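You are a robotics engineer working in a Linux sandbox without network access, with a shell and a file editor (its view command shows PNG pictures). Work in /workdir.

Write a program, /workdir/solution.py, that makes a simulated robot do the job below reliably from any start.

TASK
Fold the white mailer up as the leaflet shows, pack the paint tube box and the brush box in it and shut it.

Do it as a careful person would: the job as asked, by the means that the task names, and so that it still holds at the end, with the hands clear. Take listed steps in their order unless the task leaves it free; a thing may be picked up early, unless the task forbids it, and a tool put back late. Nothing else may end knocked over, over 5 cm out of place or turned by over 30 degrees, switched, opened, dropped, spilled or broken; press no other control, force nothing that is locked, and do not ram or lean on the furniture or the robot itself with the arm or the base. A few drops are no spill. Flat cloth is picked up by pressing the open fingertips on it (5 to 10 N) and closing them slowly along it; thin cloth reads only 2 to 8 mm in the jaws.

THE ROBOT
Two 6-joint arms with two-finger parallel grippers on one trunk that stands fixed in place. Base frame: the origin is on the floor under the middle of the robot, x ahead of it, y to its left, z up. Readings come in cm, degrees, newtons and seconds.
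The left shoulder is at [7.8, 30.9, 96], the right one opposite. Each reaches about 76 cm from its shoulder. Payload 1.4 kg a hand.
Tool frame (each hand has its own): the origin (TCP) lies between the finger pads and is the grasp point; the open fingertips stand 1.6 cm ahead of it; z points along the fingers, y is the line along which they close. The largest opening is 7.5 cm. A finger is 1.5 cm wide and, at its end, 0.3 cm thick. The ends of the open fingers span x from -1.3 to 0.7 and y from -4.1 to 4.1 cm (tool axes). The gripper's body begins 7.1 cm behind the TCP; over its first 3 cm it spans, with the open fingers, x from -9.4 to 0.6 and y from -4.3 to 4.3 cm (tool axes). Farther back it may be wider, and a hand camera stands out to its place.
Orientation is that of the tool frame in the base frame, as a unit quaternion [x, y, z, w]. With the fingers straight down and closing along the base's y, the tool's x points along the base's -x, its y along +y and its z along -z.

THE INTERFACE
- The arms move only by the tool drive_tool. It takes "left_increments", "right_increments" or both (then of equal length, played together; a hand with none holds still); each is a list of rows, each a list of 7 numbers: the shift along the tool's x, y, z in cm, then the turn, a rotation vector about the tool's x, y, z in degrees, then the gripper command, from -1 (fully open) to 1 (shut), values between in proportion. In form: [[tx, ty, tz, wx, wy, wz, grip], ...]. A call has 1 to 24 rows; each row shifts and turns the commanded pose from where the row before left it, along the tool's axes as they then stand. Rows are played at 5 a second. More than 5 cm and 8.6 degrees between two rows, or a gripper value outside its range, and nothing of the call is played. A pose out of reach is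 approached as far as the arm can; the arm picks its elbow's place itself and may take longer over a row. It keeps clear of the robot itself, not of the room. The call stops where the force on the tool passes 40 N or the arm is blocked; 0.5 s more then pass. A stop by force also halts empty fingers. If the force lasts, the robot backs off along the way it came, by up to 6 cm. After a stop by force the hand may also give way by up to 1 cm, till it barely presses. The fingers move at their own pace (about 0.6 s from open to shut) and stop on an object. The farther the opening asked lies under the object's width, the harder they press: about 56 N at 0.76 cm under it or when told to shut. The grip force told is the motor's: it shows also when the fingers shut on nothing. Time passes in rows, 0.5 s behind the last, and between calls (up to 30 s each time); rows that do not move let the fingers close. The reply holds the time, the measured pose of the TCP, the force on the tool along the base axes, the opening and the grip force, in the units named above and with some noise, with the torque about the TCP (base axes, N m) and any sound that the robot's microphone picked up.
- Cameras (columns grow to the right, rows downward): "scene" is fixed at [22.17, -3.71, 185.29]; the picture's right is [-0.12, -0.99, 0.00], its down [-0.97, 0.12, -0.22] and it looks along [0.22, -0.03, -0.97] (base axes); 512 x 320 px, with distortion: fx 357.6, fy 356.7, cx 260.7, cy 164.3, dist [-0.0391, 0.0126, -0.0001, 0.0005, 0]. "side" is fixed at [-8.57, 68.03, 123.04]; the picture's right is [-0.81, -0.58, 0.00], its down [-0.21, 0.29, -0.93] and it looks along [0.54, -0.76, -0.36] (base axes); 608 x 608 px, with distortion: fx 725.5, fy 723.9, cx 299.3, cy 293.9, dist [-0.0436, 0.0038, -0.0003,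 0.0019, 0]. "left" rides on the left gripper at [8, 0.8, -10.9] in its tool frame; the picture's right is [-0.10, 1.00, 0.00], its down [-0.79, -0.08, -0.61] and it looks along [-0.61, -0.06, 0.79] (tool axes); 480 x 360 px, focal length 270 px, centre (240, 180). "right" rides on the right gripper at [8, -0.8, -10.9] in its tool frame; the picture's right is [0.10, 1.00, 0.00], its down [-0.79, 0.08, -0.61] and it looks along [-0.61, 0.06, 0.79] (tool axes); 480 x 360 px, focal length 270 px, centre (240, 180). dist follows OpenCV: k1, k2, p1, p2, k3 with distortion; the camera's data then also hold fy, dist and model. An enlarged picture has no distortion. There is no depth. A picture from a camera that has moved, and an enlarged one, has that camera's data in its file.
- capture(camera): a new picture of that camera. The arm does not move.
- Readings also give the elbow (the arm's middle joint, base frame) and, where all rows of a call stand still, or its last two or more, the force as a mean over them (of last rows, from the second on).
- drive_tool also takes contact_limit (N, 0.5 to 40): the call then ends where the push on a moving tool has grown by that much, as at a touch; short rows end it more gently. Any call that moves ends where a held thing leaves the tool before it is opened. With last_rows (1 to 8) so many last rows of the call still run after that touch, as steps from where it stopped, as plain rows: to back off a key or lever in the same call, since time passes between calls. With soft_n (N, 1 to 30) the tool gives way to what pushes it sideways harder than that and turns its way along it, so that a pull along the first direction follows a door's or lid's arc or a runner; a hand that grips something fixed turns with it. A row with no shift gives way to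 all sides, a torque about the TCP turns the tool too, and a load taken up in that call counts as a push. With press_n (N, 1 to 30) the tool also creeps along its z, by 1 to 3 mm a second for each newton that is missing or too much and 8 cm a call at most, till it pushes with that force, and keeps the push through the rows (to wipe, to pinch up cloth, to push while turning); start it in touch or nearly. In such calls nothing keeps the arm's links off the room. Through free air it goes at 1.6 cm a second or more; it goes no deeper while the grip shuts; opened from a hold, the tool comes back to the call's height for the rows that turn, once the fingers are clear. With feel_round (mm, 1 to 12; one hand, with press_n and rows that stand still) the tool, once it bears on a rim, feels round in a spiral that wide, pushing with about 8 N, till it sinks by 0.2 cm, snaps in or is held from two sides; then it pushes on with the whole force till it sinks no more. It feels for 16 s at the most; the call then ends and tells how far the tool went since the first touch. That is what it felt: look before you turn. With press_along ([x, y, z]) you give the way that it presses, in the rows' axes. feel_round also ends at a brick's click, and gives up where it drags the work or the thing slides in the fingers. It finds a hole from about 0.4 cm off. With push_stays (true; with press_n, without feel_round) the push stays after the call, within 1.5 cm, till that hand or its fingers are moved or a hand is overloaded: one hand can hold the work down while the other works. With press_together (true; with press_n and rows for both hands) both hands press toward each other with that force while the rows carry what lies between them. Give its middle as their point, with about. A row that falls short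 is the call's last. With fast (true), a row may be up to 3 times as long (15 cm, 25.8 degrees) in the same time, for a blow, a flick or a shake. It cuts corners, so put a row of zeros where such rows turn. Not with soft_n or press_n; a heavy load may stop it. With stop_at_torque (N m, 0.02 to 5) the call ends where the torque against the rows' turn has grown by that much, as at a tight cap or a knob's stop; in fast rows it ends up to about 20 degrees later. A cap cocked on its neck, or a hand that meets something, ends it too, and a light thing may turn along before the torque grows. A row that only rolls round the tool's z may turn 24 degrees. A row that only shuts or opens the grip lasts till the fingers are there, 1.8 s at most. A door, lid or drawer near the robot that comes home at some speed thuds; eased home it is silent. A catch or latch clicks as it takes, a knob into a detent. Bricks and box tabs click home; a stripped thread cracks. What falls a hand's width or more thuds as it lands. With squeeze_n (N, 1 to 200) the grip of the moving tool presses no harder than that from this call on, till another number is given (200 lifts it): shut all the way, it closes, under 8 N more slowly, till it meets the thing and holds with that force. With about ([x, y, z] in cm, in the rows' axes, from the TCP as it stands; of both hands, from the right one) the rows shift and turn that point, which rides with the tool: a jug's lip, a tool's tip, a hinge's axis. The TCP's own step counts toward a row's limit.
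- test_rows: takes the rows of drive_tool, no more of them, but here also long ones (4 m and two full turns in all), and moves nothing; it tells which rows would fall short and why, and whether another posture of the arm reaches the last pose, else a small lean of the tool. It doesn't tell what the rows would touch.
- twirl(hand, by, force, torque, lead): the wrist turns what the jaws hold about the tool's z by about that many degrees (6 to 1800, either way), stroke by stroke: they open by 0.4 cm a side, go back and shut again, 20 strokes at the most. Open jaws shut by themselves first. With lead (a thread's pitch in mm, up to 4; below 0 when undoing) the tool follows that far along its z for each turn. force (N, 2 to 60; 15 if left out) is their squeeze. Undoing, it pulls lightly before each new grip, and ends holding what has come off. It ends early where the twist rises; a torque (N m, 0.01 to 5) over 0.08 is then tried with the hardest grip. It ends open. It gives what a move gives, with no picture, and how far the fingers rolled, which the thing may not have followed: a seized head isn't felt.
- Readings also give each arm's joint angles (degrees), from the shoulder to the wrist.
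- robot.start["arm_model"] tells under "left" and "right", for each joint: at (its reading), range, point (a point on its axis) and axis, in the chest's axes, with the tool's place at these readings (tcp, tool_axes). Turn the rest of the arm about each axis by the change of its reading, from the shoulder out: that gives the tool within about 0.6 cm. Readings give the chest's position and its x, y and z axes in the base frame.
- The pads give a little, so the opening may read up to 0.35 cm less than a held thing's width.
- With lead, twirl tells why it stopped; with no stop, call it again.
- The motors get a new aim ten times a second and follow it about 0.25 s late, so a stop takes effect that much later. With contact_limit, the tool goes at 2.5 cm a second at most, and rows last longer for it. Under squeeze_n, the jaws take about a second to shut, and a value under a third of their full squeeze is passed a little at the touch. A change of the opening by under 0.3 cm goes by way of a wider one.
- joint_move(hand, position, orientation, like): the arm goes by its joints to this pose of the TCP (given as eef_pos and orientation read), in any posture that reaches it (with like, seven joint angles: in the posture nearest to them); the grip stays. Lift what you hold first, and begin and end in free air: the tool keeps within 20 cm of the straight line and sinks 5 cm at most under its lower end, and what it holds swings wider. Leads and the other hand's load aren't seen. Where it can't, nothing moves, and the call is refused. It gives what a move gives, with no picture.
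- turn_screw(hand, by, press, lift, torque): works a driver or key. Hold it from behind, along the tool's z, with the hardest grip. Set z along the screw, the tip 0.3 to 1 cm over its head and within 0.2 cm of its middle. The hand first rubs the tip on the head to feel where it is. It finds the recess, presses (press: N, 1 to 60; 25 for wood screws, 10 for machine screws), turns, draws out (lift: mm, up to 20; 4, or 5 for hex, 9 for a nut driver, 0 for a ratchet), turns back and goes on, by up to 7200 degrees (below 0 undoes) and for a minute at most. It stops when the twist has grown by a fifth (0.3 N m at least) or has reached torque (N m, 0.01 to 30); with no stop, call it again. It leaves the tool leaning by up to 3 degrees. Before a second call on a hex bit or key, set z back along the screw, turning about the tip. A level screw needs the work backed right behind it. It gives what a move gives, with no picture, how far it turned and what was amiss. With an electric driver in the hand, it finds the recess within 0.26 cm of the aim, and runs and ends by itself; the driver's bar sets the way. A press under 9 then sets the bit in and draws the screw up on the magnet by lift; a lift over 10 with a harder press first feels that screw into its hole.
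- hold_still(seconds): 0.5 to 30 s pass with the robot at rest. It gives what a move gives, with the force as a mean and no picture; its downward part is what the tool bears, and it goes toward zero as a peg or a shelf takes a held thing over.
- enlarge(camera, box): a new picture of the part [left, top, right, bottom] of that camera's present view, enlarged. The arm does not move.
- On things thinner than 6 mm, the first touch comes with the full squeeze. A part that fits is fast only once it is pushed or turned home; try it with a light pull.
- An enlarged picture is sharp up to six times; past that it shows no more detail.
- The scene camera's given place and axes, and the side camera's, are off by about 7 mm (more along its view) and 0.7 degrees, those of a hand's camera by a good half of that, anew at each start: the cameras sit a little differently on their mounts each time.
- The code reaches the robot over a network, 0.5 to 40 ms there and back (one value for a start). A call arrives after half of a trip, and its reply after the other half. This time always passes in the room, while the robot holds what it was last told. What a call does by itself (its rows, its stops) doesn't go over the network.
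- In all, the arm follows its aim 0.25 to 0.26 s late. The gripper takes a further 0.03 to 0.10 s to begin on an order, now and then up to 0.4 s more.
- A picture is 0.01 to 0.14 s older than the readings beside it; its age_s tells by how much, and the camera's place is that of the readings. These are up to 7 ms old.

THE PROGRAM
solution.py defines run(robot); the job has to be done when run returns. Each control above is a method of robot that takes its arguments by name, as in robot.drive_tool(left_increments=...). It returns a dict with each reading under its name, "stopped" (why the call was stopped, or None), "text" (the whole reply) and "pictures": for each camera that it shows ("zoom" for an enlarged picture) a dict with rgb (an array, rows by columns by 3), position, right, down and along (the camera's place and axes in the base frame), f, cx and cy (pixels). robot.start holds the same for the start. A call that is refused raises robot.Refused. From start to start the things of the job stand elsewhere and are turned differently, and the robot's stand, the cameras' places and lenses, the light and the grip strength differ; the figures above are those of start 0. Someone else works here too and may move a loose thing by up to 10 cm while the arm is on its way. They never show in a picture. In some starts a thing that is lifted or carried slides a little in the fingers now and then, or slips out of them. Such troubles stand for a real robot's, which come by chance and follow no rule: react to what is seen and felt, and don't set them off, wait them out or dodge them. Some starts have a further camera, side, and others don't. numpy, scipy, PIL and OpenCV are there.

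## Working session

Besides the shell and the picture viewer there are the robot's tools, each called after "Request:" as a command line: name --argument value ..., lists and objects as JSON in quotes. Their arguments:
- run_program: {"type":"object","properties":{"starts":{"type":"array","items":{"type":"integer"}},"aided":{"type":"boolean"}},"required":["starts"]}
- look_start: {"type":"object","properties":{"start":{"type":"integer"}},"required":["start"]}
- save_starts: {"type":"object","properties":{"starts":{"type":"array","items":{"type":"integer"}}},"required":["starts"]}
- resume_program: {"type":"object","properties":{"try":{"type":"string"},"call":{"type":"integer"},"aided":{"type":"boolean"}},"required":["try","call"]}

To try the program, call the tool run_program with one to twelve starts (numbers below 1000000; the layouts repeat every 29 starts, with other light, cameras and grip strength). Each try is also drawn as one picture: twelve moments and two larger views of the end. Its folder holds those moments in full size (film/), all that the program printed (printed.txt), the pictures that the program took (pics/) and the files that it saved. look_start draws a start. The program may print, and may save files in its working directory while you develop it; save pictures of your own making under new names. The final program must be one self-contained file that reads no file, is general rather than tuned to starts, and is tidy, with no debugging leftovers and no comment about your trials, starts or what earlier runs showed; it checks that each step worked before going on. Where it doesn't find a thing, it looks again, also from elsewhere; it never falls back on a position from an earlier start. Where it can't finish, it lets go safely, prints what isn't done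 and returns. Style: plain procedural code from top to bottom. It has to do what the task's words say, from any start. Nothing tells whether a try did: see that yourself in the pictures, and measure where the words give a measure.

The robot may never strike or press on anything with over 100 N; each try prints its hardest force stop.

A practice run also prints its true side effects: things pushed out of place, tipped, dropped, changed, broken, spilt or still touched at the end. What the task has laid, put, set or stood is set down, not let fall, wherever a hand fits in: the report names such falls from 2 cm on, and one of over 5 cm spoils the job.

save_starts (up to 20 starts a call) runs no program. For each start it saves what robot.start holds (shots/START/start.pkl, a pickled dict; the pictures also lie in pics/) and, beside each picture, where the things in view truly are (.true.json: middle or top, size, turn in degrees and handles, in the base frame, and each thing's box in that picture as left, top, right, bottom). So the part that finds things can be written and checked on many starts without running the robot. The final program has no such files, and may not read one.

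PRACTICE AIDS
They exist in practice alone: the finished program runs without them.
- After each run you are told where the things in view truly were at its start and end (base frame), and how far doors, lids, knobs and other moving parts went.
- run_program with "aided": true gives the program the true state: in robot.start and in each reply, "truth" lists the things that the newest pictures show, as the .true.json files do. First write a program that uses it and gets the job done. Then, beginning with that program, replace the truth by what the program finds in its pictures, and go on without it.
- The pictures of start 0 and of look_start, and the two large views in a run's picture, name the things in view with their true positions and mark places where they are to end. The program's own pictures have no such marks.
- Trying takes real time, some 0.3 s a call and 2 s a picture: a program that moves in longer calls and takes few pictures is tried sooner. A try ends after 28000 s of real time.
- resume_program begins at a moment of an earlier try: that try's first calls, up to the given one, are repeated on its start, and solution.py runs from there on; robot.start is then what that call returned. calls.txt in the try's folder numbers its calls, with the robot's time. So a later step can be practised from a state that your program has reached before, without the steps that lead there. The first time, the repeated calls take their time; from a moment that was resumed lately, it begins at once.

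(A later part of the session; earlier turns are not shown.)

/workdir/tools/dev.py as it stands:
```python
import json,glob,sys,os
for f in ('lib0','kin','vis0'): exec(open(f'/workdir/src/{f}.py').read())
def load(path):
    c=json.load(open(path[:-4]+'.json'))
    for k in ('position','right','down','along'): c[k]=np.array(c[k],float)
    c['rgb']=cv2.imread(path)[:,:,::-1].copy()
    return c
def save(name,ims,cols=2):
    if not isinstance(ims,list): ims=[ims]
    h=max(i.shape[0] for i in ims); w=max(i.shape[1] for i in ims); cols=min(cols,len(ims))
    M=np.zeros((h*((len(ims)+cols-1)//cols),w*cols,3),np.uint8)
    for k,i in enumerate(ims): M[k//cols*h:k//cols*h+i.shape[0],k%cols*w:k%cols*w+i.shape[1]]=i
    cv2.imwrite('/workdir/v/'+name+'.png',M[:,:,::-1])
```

```bash
cd /workdir && ls && ls runs | tail -5 && cat src/lib1.py
```

```text
__pycache__
b.sh
mk.py
p.sh
pics
runs
shots
solution.py
src
start0
tools
v
026_start0
027_start0
028_start0
029_start0
030_start0
import time, pickle
import numpy as np, cv2
from scipy.spatial.transform import Rotation as Rot
np.set_printoptions(precision=1,suppress=True,linewidth=200)
S={}
HANDS=('left','right'); L_,R_=HANDS
SIDE={'left':1,'right':-1}
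TIP=np.array([0.0,0,1.45])
LAG_UP=np.array([.29,.58,.52,.42,.38,.42]); LAG_DOWN=np.array([.29,.95,.55,.42,.4,.38])
def unit(v):
    v=np.asarray(v,float); return v/np.linalg.norm(v)
def rot(v): return Rot.from_rotvec(np.asarray(v,float),degrees=True).as_matrix()
def rvec(R): return Rot.from_matrix(R).as_rotvec(degrees=True)
def frame(z,x=None,y=None):
    z=unit(z)
    if y is None: y=np.cross(z,x)
    x=unit(np.cross(y,z)); return np.stack([x,np.cross(z,x),z],1)
def ori(az,tilt,xaz):
    a,b=np.radians([az,xaz])
    return rot(np.array([np.sin(a),-np.cos(a),0])*tilt)@frame([0,0,-1],x=[np.cos(b),np.sin(b),0])
def read(h):
    r=S['last']; return np.array(r[h+'_eef_pos'],float),Rot.from_quat(r[h+'_orientation']).as_matrix()
def true_pose(h,q,cal=None):
    cal=S[h]['cal'] if cal is None else cal
    p,R=fk(h,q+cal[:6]); R=R@rot(cal[9:12]); return p+cal[6:9]+R@TIP,R
def joints_for(h,tip,R):
    cal=S[h]['cal']; q,m=ik(h,tip-R@TIP-cal[6:9],R@rot(-cal[9:12])); q=q-cal[:6]
    return q,min(m,(q-LIM[:,0]).min(),(LIM[:,1]-q).min())
def now(h): return true_pose(h,ik(h,*read(h))[0])
def tob(p,R=None):
    o,Rb=S['box']; return Rb.T@(p-o) if R is None else (Rb.T@(p-o),Rb.T@R)
def tipb(h): return tob(now(h)[0])
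def rebase(h):
    H=S[h]; H['cmd']=read(h); H['aim']=now(h); H['q']=ik(h,*read(h))[0]; H['lead']=np.zeros(6); H['F']=np.zeros(3)
def begin(robot):
    S['robot']=robot; S['last']=robot.start; S['n']=0
    for h in HANDS:
        S[h]={'cal':np.zeros(12),'shots':[],'g':1-2*robot.start[h+'_finger_gap']/7.5 if .3<robot.start[h+'_finger_gap']<7.3 else (-1. if robot.start[h+'_finger_gap']>7 else 1.)}; rebase(h)
def gap(x): return float(np.clip(1-2*x/7.5,-1,1))
def B(tip,R=None,g=None,F=None):
    o,Rb=S['box']; return (None if tip is None else o+Rb@np.array(tip,float),None if R is None else Rb@R,g,None if F is None else Rb@np.array(F,float))
KP=np.array([80,80,80,10,10,10.])
def jac(h,q):
    p,R=fk(h,q); J=[]
    for d in np.eye(6)*.01:
        p2,R2=fk(h,q+d); J.append((p2+R2@TIP-p-R@TIP)/np.radians(.01)/100)
    return np.array(J)
def go(left=None,right=None,step=2.5,turn=6.0,n=1,hold=0,ff=1.0,**kw):
    T={h:(t if isinstance(t,list) else [t]) for h,t in (('left',left),('right',right)) if t is not None}
    K=max(len(t) for t in T.values()); way={h:[] for h in T}; cur={h:(*S[h]['aim'],S[h]['g'],S[h]['F']) for h in T}
    for k in range(K):
        N=n; nxt={}
        for h,t in T.items():
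            t=t[min(k,len(t)-1)]; t=tuple(t)+(None,)*(4-len(t))
            nxt[h]=[a if b is None else b for a,b in zip(cur[h],t)]
            N=max(N,int(np.ceil(np.linalg.norm(nxt[h][0]-cur[h][0])/step+np.linalg.norm(nxt[h][3]-cur[h][3])/3-1e-6)),int(np.ceil(np.linalg.norm(rvec(cur[h][1].T@nxt[h][1]))/turn-1e-6)))
        for h in T:
            p,R,g,F=cur[h]; w=rvec(R.T@nxt[h][1])
            way[h]+=[(p+(nxt[h][0]-p)*f,R@rot(w*f),nxt[h][2],F+(nxt[h][3]-F)*f) for f in np.arange(1,N+1)/N]
        cur=nxt
    rows={}
    for h in T:
        H=S[h]; rows[h]=[]; p0,R0=H['cmd']; worst=99
        q=ik(h,*read(h))[0]; H['lead']=np.clip(H['lead']+H['q']-q,-LAG_DOWN,LAG_UP); H['q']=q
        for tip,R,g,F in way[h]+[way[h][-1]]*hold:
            q,m=joints_for(h,tip,R); d=q-H['q']; worst=min(worst,m)
            H['lead']=np.clip(H['lead']+d*6,-LAG_DOWN*ff,LAG_UP*ff); H['q']=q
            p,Rc=fk(h,q+H['lead']+(np.degrees(jac(h,q)@F/KP) if F.any() else 0))
            rows[h].append([*map(float,R0.T@(p-p0)),*map(float,rvec(R0.T@Rc)),float(g)]); p0,R0=p,Rc
        if worst<2.5: print('MARGIN',h,worst,q)
        H['cmd']=(p0,R0); H['aim']=(tip,R); H['g']=g; H['F']=F
    for i in range(0,len(rows[h]),24):
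        r=S['last']=S['robot'].drive_tool(**{h+'_increments':rows[h][i:i+24] for h in T},**kw); S['n']+=1
        odd=[l for l in r['text'].split('\n') if not l.startswith(('clock','left_','right_','chest','truth','left joints allow','right joints allow'))]
        if odd: print(S['n'],'TEXT',odd)
        if r['stopped']:
            for h in T: rebase(h)
            break
    return r
def settle(h,times=2,axes=np.eye(3),limit=6):
    for _ in range(times):
        e=axes.T@axes@(S[h]['aim'][0]-now(h)[0])
        if np.linalg.norm(e)<.08: break
        go(**{h:(None,None,None,S[h]['F']+np.clip(2.5*e,-limit/times,limit/times))},n=2)
def show(tag,hs=HANDS):
    r=S['last']
    for h in hs:
        print(S['n'],tag,h[0],'tip',tipb(h),'err',S['box'][1].T@(now(h)[0]-S[h]['aim'][0]),'F',(S['box'][1].T@r[h+'_wrist_force']).round(1),'dR',S['box'][1].T@rvec(now(h)[1]@S[h]['aim'][1].T).round(0),'gap',r[h+'_finger_gap'],r[h+'_grip_force'],'m%.0f'%ik(h,*read(h))[1])
def cap(c):
    S['n']+=1; r=S['robot'].capture(camera=c); S['tr']=r.get('truth',[]); return r['pictures'][c]
SHORT={'right ':'R','left ':'L','front ear':'fe','back ear':'be','outer wall':'out','inner wall':'in','wall top':'top',' wall':'','lid wing':'wing'}
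def truth(tag,T=None):
    T=S['tr'] if T is None else T; s=' '.join(f"{t['name'][13:]}={t['now']:.0f}" for t in sorted(T,key=lambda t:t['name']) if 'now' in t and abs(t['now'])>=.5)
    for a,b in SHORT.items(): s=s.replace(a,b)
    print(S['n'],tag,s,[(t['centre'],t['yaw'],t['tilt']) for t in T if t['name']=='white mailer'])
def look(tag,*cams):
    T={}
    for c in cams or ('right',):
        cap(c); T.update({t['name']:t for t in S['tr']})
    S['tr']=list(T.values()); truth(tag)
def thing(name):
    t=[t for t in S['tr'] if t['name']==name]
    if not t: cap('scene'); t=[t for t in S['tr'] if t['name']==name]
    return t[0]
def true_box():
    if S.get("dry"): return
    t=thing('white mailer'); S['box']=(np.array([*t['centre'][:2],74]),rot([0,0,t['yaw']+90]))
def proj(c,P):
    d=np.asarray(P,float)-c['position']
    z=d@c['along']; x=d@c['right']/z; y=d@c['down']/z
    if c.get('dist') is not None:
        k1,k2,p1,p2,k3=c['dist']; r=x*x+y*y; g=1+k1*r+k2*r*r+k3*r**3
        x,y=x*g+2*p1*x*y+p2*(r+2*x*x), y*g+p1*(r+2*y*y)+2*p2*x*y
    return np.stack([c['f']*x+c['cx'],c.get('fy',c['f'])*y+c['cy']],-1)
def zoom(cam,P,rad):
    c=S.setdefault('cam_'+cam,None) or cap(cam); S['cam_'+cam]=c
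    q=proj(c,P); w=rad*c['f']/((np.array(P)-c['position'])@c['along']); H,W=c['rgb'].shape[:2]
    wx=w*W/H
    b=[int(max(0,q[0]-wx)),int(max(0,q[1]-w)),int(min(W,q[0]+wx)),int(min(H,q[1]+w))]
    S['n']+=1; r=S['robot'].enlarge(camera=cam,box=b); S['tr']=r.get('truth',[])
    return r['pictures']['zoom']
def hand_cam(h):
    c=cap(h); p,R=read(h); tip,Rt=now(h)
    if 'mount' not in S[h]:
        m=mount(c,p,R); print('mount',h,m); S[h]['mount']=m[0]
    c['position']=tip+Rt@(R.T@(c['position']-p)+S[h]['mount']-TIP)
    for k in ('right','down','along'): c[k]=Rt@R.T@c[k]
    return c
def calib(h,ang={},names=None):
    o,Rb=S['box']; c=hand_cam(h); tip,R=now(h); H=S[h]
    x,cc,q,m=fit_cam(cam_in(c,o,Rb),ang,tob(tip),names)
    H['shots'].append((ik(h,*read(h))[0],tip+Rb@x[:3],rot(Rb@x[3:])@R))
    def res(cal):
        e=[cal/([1.5]*6+[1.]*3+[.5]*3)]
        for qq,p,R in H['shots']:
            p2,R2=true_pose(h,qq,cal); e+=[(p2-p)/.1,rvec(R2@R.T)/.25]
        return np.concatenate(e)
    H['cal']=least_squares(res,H['cal']).x; H['aim']=true_pose(h,H['q'])
    print('calib',h,x,q[:2])
BULK=np.array([[9,0,-12],[.6,4.3,-8],[.6,-4.3,-8],[-9.4,4.3,-8],[-9.4,-4.3,-8],[-4.45,0,-13],[-4.45,0,-17]])
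def room(h,tip,R):
    q,m=joints_for(h,tip,R); P=tip+(BULK-TIP)@R.T
    return min(m/3,(np.hypot(np.maximum(P[:,0]-13,0),np.maximum(np.abs(P[:,2]-90.5)-1.5,0))-[2,0,0,0,0,3.5,3.5]).min())
def easy(h,t):
    tip,R=t[:2]; e=unit([*(tip[:2]-[6,30*SIDE[h]]),0]); best=None
    for a in sorted(range(-30,46,3),key=abs):
        Q=rot(np.cross(e,[0,0,1])*a)@R; m=room(h,tip,Q)
        if best is None or m>best[0]: best=(m,Q)
        if m>2.5: break
    return (tip,best[1],*t[2:])
def setup():
    S['tr']=S['robot'].start['truth']; true_box(); o,Rb=S['box']
    for k,(tip,a) in enumerate((([0,10,9],(90,15,130)),([0,11,5],(70,28,80)),([0,14,6],(90,40,150)))):
        go(**{h:easy(h,(B(np.array(tip)*[1,s,1])[0],ori(-a[0]*s,a[1],a[2]*s),-1)) for h,s in SIDE.items()})
        for h in HANDS: calib(h)
    print('CAL',{h:(S[h]['cal'].round(3).tolist(),S[h]['mount'].round(3).tolist()) for h in HANDS})

def preset(cal):
    S['tr']=S['robot'].start['truth']; true_box()
    for h in HANDS: S[h]['cal']=np.array(cal[h][0]); S[h]['mount']=np.array(cal[h][1]); rebase(h)
CAL0={'left': ([-0.24, 0.211, 0.589, 2.372, -0.346, -0.451, 1.328, 0.081, -0.125, 0.142, 0.245, 0.118], [0.818, -0.06, -0.532]), 'right': ([-0.871, -0.258, 0.51, 0.057, 0.06, 1.094, -0.012, 0.38, -0.094, -0.107, 0.411, 0.138], [-0.257, 0.382, 0.563])}
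Z3=(0,0,0)
```

```bash
cd /workdir && cat src/s1.py && cat src/dev.py && cat mk.py
```

```text
def pad(s,v,w,lean=8,fwd=-3,yaw=15,F=None,g=3,U=2.6,grip=None):
    R=rot([0,0,-s*yaw])@ori(-90*s,lean,180)@rot([0,-fwd,0]); return B(np.array([U,v*s,w])-s*R[:,1]*g/2+.6*R[:,0],R,gap(g) if grip is None else grip,F)
def about(t,point,turn,shift=Z3):
    o,Rb=S['box']; c=o+Rb@np.array(point,float); Q=rot(Rb@np.array(turn,float)); return (c+Q@(t[0]-c)+Rb@np.array(shift,float),Q@t[1],*t[2:])
def up(t,dz,g=None): return (t[0]+[0,0,dz],t[1],g)
def polar(side,r,a,v,off=0):
    a=np.radians(a); return np.array([side*(4.4+r*np.cos(a)+off*np.sin(a)),v,.15+r*np.sin(a)-off*np.cos(a)])
ITEMS={R_:('paint tube box',4.),L_:('brush box',3.)}
def start(): preset(CAL0)
def park():
    T={};P={}
    for h,(name,H) in ITEMS.items():
        t=thing(name); az=(t['yaw']+90)%180-90; p=np.array([*t['centre'][:2],74+H-2.2])
        lean=next((a for a in range(0,50,3) if min(room(h,p+[0,0,z],ori(az,a,az+180)) for z in (0,7))>2),45)
        T[h]=(p,ori(az,lean,az+180),gap(4.5)); az=0; P[h]=(np.array([53,33*SIDE[h]-4,p[2]+.05]),ori(az,lean,az+180),None); print(h,p,az,lean)
    go(**{h:[up(t,7,gap(4.5)),t] for h,t in T.items()}); go(**T,n=2)
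    go(**{h:(None,None,1) for h in T},n=5,squeeze_n=20); show('grip')
    go(**{h:[up(T[h],2),up(P[h],2),up(P[h],.3)] for h in T}); go(**P,n=3)
    go(**{h:(None,None,gap(4.5)) for h in T},n=3,squeeze_n=200); go(**{h:up(P[h],8) for h in T}); look('parked','scene')
    print([(t['centre'],t['yaw'],t['tilt']) for t in S['tr'] if t['name'].endswith('box')])
def sides():
    s=S['s']; return s,HANDS[::s][0],HANDS[::s][1]
def flank(s,lean,fwd): return ori(-90*s,lean,180)@rot([0,-fwd,0])
def inner(s,a,fwd,g=.3,grip=None,d=1.1,U=2.6):
    a=np.radians(a); R=flank(s,90-np.degrees(a),fwd)
    return B(np.array([U,s*(13.7+d*np.cos(a)),.15+d*np.sin(a)])+.6*R[:,0],R,gap(g) if grip is None else grip,Z3)
def scoop():
    S['s']=-1; s,A,Bk=sides(); low=.02
    go(**{h:[pad(s,19.3,6),pad(s,19.2,.6)] for h,s in SIDE.items()})
    go(**{h:[pad(s,19.1,low),pad(s,19.1,low,F=[0,0,-1])] for h,s in SIDE.items()},step=.3,n=2)
    go(**{h:pad(s,18.55,low,F=[0,-2.5*s,-.7]) for h,s in SIDE.items()},n=4); show('touch')
    go(**{A:[pad(s,18.45,1.8,F=[0,-2.5*s,0]),pad(s,18.45,1.8,8,30,15),pad(s,18.45,1.8,50,30,0)]},step=.6,turn=8)
    go(**{A:[pad(s,16,1.2,50,30,0,F=[0,-s,0]),pad(s,14.8,.6,50,30,0,F=[0,-s,0])]},step=.6); show('under')
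    go(**{A:[pad(s,14.8,.6,50,30,0,g=g,F=Z3) for g in (2.4,1.8,1.2,.6)]+[pad(s,14.8,.6,50,30,0,g=.3,grip=1)]},n=2,hold=2); show('shut')
    go(**{Bk:[pad(-s,19.5,2,F=Z3),pad(-s,16,12)]}); look('held',A,Bk); true_box()
    S['grip']=tob(*now(A))
def held(a=0,g=1): 
    s=S['s']; return about(B(*S['grip'],g,Z3),[0,13.7*s,.15],[a*s,0,0])
def carry(o,yaw):
    S['box']=(np.array([*o,74.]),rot([0,0,yaw]))
def press(h,u,v,g,R,N=10,high=7):
    go(**{h:[B([u,v,high],R,gap(g),Z3),B([u,v,.8])]}); go(**{h:B([u,v,.25],F=[0,0,-N])},n=4); show('press',[h])
def let_go():
    s,A,Bk=sides(); t=held(-8,gap(3)); go(**{A:held(-8)}); go(**{A:t},n=3); go(**{A:[about(t,Z3,Z3,[0,5.5*s,.3]),about(t,Z3,Z3,[0,6*s,6])]})
def crease():
    s,A,Bk=sides()
    path=[about(held(),[4.4,0,0],[0,b,0],[0,0,-.3*b/45]) for b in np.linspace(0,45,5)]
    go(**{A:path},hold=5); show('up',[A]); look('up',A,Bk)
    go(**{A:path[::-1]}); carry([39,-4],0); go(**{A:held(0)}); look('down',A,Bk); true_box()
    press(Bk,-1.8,-6*s,4,ori(90*s,40,-90*s)); look('pressed',A,Bk); true_box(); let_go(); look('free',A,Bk); true_box()
def tangent(side,a,T): a=np.radians(a); return T*np.array([-side*np.sin(a),0,np.cos(a)])
def lifter(s,a,r,v,g,lean=50,fwd=0,T=0,drop=0,grip=None):
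    z=flank(s,lean,fwd)[:,2]; R=frame(z,y=-s*tangent(1,a,1))
    off=.15+(6.73-v)*.83*np.cos(np.radians(a))+drop
    return B(polar(1,r,a,v*s,off)-s*R[:,1]*g/2,R,gap(g) if grip is None else grip,tangent(1,a,T))
def lid_up():
    s,A,Bk=sides(); t=lifter(s,10,14.7,5.3,3,50,15,0,1.1)
    go(**{A:[about(t,Z3,Z3,[0,7*s,6]),about(t,Z3,Z3,[0,3.5*s,0]),t]}); show('under',[A])
    go(**{A:[lifter(s,a,14.7,5.3,3,50,15*max(0,1-a/50),1.5) for a in np.linspace(10,88,10)]}); show('raised',[A]); look('raised',A,Bk)
    go(**{A:[lifter(s,90,14,4,3,30,0,1.5),lifter(s,90,11,1.5,3,30,0,1.5)]})
    go(**{A:[lifter(s,90,11,1.5,g,30,0,1.5) for g in (2,1)]+[lifter(s,90,11,1.5,.3,30,0,1.5,0,1)]},n=2,hold=2); show('gripped',[A]); look('gripped',A,Bk); true_box()
    S['grip']=(np.array([4.4,tipb(A)[1],tipb(A)[2]]),tob(*S[A]['aim'])[1]); print(S['grip'][0])
def lid_at(wall,lid,F=Z3,shift=Z3):
    t=about(B(*S['grip'],1,F),[4.4,0,5.02],[0,90-lid,0]); return about(t,Z3,Z3,polar(1,4.87,wall,0)-[4.4,0,5.02]+shift)
def zfold():
    s,A,Bk=sides()
    go(**{A:lid_at(90,90,[-2,0,-7])},n=3); go(**{Bk:[B([-1.8,-6*s,1],F=Z3),B([-3,-12*s,8]),B([-4,-20*s,14],ori(90*s,30,-90*s),-1)]}); look('alone',A,Bk)
    for a,l in ((110,105),(130,115),(150,115)):
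        b=np.radians(a); go(**{A:lid_at(a,l,tangent(1,a,3+(a-110)*.06)-(6-(a-110)*.1)*np.array([np.cos(b),0,np.sin(b)]))},n=5); show('fold',[A]); look('fold',A,Bk)
    settle(A,3,np.array([[0,0,1.]])); show('fold',[A]); look('fold',A,Bk); S['robot'].hold_still(seconds=15); S['n']+=1; look('fold',A,Bk)
    go(**{A:[lid_at(120,95),lid_at(90,75)]},n=3); show('back',[A]); look('back',A,Bk)
    go(**{A:lid_at(90,70,shift=[0,0,4])}); look('lifted',A,Bk,'side')
STAGES=[start,park,scoop,crease,lid_up,zfold]
def checkpoint(name):
    keep={k:v for k,v in S.items() if k not in ('robot','last','tr') and not k.startswith('cam_')}
    pickle.dump(keep,open('ck_%s.pkl'%name,'wb')); print('== %s at call %d, t=%.0f'%(name,S['n'],S['last']['clock']))
def run(robot):
    begin(robot); todo=STAGES
    if RESUME:
        import base64
        S.update(pickle.loads(base64.b64decode(RESUME[1]))); S['tr']=robot.start.get('truth',[])
        todo=STAGES[[f.__name__ for f in STAGES].index(RESUME[0])+1:]
    for f in todo:
        f(); checkpoint(f.__name__)
        if f.__name__==UNTIL: break
# usage: mk.py STAGEFILE [from=RUN:stage] [until=stage]
import sys,glob,base64,pickle,py_compile
a=dict(x.split('=') for x in sys.argv[2:]); src=''.join(open(f'/workdir/src/{n}.py').read()+'\n' for n in ('lib1','kin','vis0',*sys.argv[1].split(','),'dev'))
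res=None
if 'from' in a:
    run,st=a['from'].split(':'); d=sorted(glob.glob(f'/workdir/runs/{run}*'))[0]; raw=open(f'{d}/ck_{st}.pkl','rb').read()
    res=(st,base64.b64encode(raw).decode()); print('resume',d.split('/')[-1],'call',pickle.loads(raw)['n'])
open('/workdir/solution.py','w').write(src+f'RESUME={res!r}\nUNTIL={a.get("until")!r}\n'); py_compile.compile('/workdir/solution.py')
```

Request:
run_program --starts '[0]' --aided true

```text
start 0: the program ran to its end; ended at 92 s after 69 calls; force stops 0; side effects: mailer lid is still touched; mailer flap is still touched; picture: runs/031_start0/film.png
truly, at the start (base frame, cm): white mailer middle [41.1, -4.9, 74.1], turned -91.0 degrees; paint tube box middle [55.9, -25.3, 76.0], turned -133.0 degrees; white mailer inside top [41.5, -4.9, 74.3], turned -91.0 degrees; brush box middle [56.6, 11.4, 75.5], turned -61.0 degrees; white mailer right inner wall middle [40.9, -21.2, 74.1], turned to 0.0 degrees (shut 90.0, open 0.0); white mailer left inner wall middle [41.3, 11.4, 74.1], turned to -0.0 degrees (shut 90.0, open 0.0); white mailer left wall top middle [41.2, 8.7, 74.1], turned to -0.0 degrees (shut 90.0, open 0.0); white mailer right wall top middle [40.9, -18.5, 74.1], turned to -0.0 degrees (shut 90.0, open 0.0)
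truly, at the end (base frame, cm): white mailer middle [37.9, -4.2, 77.8], turned -91.0 degrees; paint tube box middle [53.4, -36.2, 76.0], turned -180.0 degrees; white mailer inside top [38.3, -4.2, 77.9], turned -91.0 degrees; brush box middle [53.3, 28.5, 75.5], turned 0.0 degrees; white mailer tuck flap middle [46.6, -4.4, 92.9], turned to -0.8 degrees (shut 90.0, open 0.0); white mailer lid middle [44.5, -4.3, 87.0], turned to -11.0 degrees (shut 90.0, open 0.0); white mailer right lid wing middle [44.3, -13.2, 87.0], turned to 1.2 degrees (shut 90.0, open 0.0); white mailer back wall middle [42.7, -4.3, 80.6], turned to 76.2 degrees (shut 90.0, open 0.0); white mailer left lid wing middle [44.6, 4.6, 87.1], turned to 0.6 degrees (shut 90.0, open 0.0); white mailer right back ear middle [42.5, -14.1, 80.4], turned to -1.1 degrees (shut 90.0, open 0.0); white mailer left inner wall middle [38.2, 12.1, 77.8], turned to -0.0 degrees (shut 90.0, open 0.0); white mailer left wall top middle [38.2, 9.4, 77.8], turned to -0.0 degrees (shut 90.0, open 0.0); white mailer left outer wall middle [38.1, 6.6, 77.8], turned to 0.0 degrees (shut 90.0, open 0.0); white mailer left back ear middle [42.9, 5.6, 80.4], turned to -1.1 degrees (shut 90.0, open 0.0); white mailer right outer wall middle [37.7, -15.0, 77.8], turned to 0.5 degrees (shut 90.0, open 0.0); white mailer left front ear middle [31.4, 5.8, 77.2], turned to 1.2 degrees (shut 90.0, open 0.0)
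truly, parts that move: white mailer right inner wall turns from 90 (shut) to 0 (open) degrees: 0 at the start, 0 to 21.7 on the way, 9.6 at the end; white mailer left inner wall turns from 90 (shut) to 0 (open) degrees: -0 at the start, -0 to -0 on the way, -0 at the end; white mailer left wall top turns from 90 (shut) to 0 (open) degrees: -0 at the start, -0.1 to 0.1 on the way, -0 at the end; white mailer right wall top turns from 90 (shut) to 0 (open) degrees: -0 at the start, -0 to 16.5 on the way, 4.8 at the end; white mailer left lid wing turns from 90 (shut) to 0 (open) degrees: 0 at the start, 0 to 0.6 on the way, 0.6 at the end; white mailer left back ear turns from 90 (shut) to 0 (open) degrees: 0 at the start, -9.2 to 1.1 on the way, -1.1 at the end; white mailer right lid wing turns from 90 (shut) to 0 (open) degrees: 0 at the start, 0 to 1.3 on the way, 1.2 at the end; white mailer right back ear turns from 90 (shut) to 0 (open) degrees: 0 at the start, -9.2 to 0.1 on the way, -1.1 at the end
[([39.0, -4.1, 74.2], -91.0, 0)]
26 press l tip [-1.8  6.3  0.4] err [-0.   0.3  0.1] F [-0.3 -0.3 12. ] dR [0. 0. 0.] gap 4.02 0.0 m56
28 pressed back=12 front=1 Lbe=1 Lfe=1 Rin=22 Rout=4 Rtop=14 [([39.0, -4.1, 74.1], -91.0, 0)]
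33 free back=12 front=1 Lbe=1 Lfe=1 Lwing=1 Rin=10 Rout=1 Rtop=5 [([38.9, -4.1, 74.1], -91.0, 0)]
== crease at call 33, t=48
34 under r tip [19.2 -4.4  1.6] err [-0.1 -0.1  0.1] F [-3.1 -0.2  1.4] dR [0. 0. 0.] gap 2.98 0.3 m44
35 raised r tip [ 3.4 -5.6 14.6] err [-0.2 -0.3 -0.3] F [ 1.6  0.  -0.4] dR [-1.  1.  0.] gap 3.03 0.1 m40
37 raised back=82 front=1 Lbe=1 Lfe=1 Lwing=1 Lout=1 lid=10 Rwing=1 tuck flap=2 [([38.9, -4.2, 74.1], -91.0, 0)]
39 gripped r tip [ 4.5 -1.9 11.2] err [ 0.1 -0.4  0.1] F [-0.1 -0.1  0.4] dR [-1. -0.  0.] gap 0.25 55.6 m46
41 gripped back=88 front=1 Lbe=1 Lfe=1 Lwing=1 Lout=1 lid=2 Rwing=1 tuck flap=-1 [([38.8, -4.2, 74.1], -92.0, 0)]
[ 4.4 -1.7 11.2]
== lid_up at call 41, t=60
45 alone back=88 front=1 Lbe=1 Lwing=1 lid=3 Rwing=1 Rout=1 Rtop=5 tuck flap=-1 [([38.7, -4.2, 74.1], -91.0, 0)]
46 fold r tip [ 1.5 -1.9 10.8] err [ 0.3 -0.2  0.1] F [2.7 2.4 7.8] dR [ 0. -1.  0.] gap 0.25 55.7 m57
48 fold back=103 front=1 Lbe=1 Lwing=1 lid=3 Rwing=1 Rout=1 Rtop=5 tuck flap=-1 [([38.6, -4.3, 74.2], -90.0, 0)]
49 fold r tip [-0.8 -1.8 10. ] err [ 0.6 -0.1  0.5] F [ 0.5 -0.6  7.6] dR [ 0. -1.  0.] gap 0.25 56.0 m42
51 fold back=116 front=1 Lbe=1 Lwing=1 lid=1 Rwing=1 Rout=1 Rtop=5 tuck flap=-1 [([38.5, -4.3, 74.1], -90.0, 0)]
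52 fold r tip [-1.5 -1.7  9.4] err [0.9 0.  1.2] F [-4.9 -2.5 15.6] dR [ 0.1 -3.   0. ] gap 0.25 55.9 m38
54 fold back=125 front=1 Lbe=1 Lwing=1 lid=-6 Rwing=1 Rout=1 Rtop=5 tuck flap=-1 [([38.7, -4.2, 74.1], -91.0, 0)]
57 fold r tip [-2.2 -2.   8.6] err [ 0.2 -0.3  0.5] F [-5.3 -3.1 16.4] dR [-1. -1.  0.] gap 0.23 56.0 m38
59 fold back=137 front=1 Lbe=-2 Lfe=1 Lwing=1 lid=-19 Rbe=-2 Rwing=1 Rtop=5 tuck flap=-1 [([38.7, -4.2, 74.1], -91.0, 0)]
62 fold back=141 front=1 Lbe=-9 Lfe=1 Lwing=1 lid=-24 Rbe=-9 Rwing=1 Rtop=5 tuck flap=-1 [([38.8, -4.1, 74.1], -91.0, 0)]
63 back r tip [ 6.  -2.  11.1] err [-0.  -0.3  0.1] F [-2.8 -0.7  0.1] dR [0. 0. 0.] gap 0.21 55.4 m20
65 back back=86 front=1 Lbe=-1 Lwing=1 lid=-11 Rbe=-1 Rwing=1 Rout=0 Rtop=5 tuck flap=-1 [([38.2, -4.3, 74.2], -91.0, 0)]
MARGIN right 0.09288233368177146 [ 22.5  57.8  39.2  87.9  54.2 -64.7]
69 lifted back=76 Lbe=-1 Lfe=1 Lwing=1 lid=-11 Rbe=-1 Rwing=1 Rout=0 tuck flap=-1 [([37.9, -4.2, 77.8], -91.0, 5)]
== zfold at call 69, t=92
```

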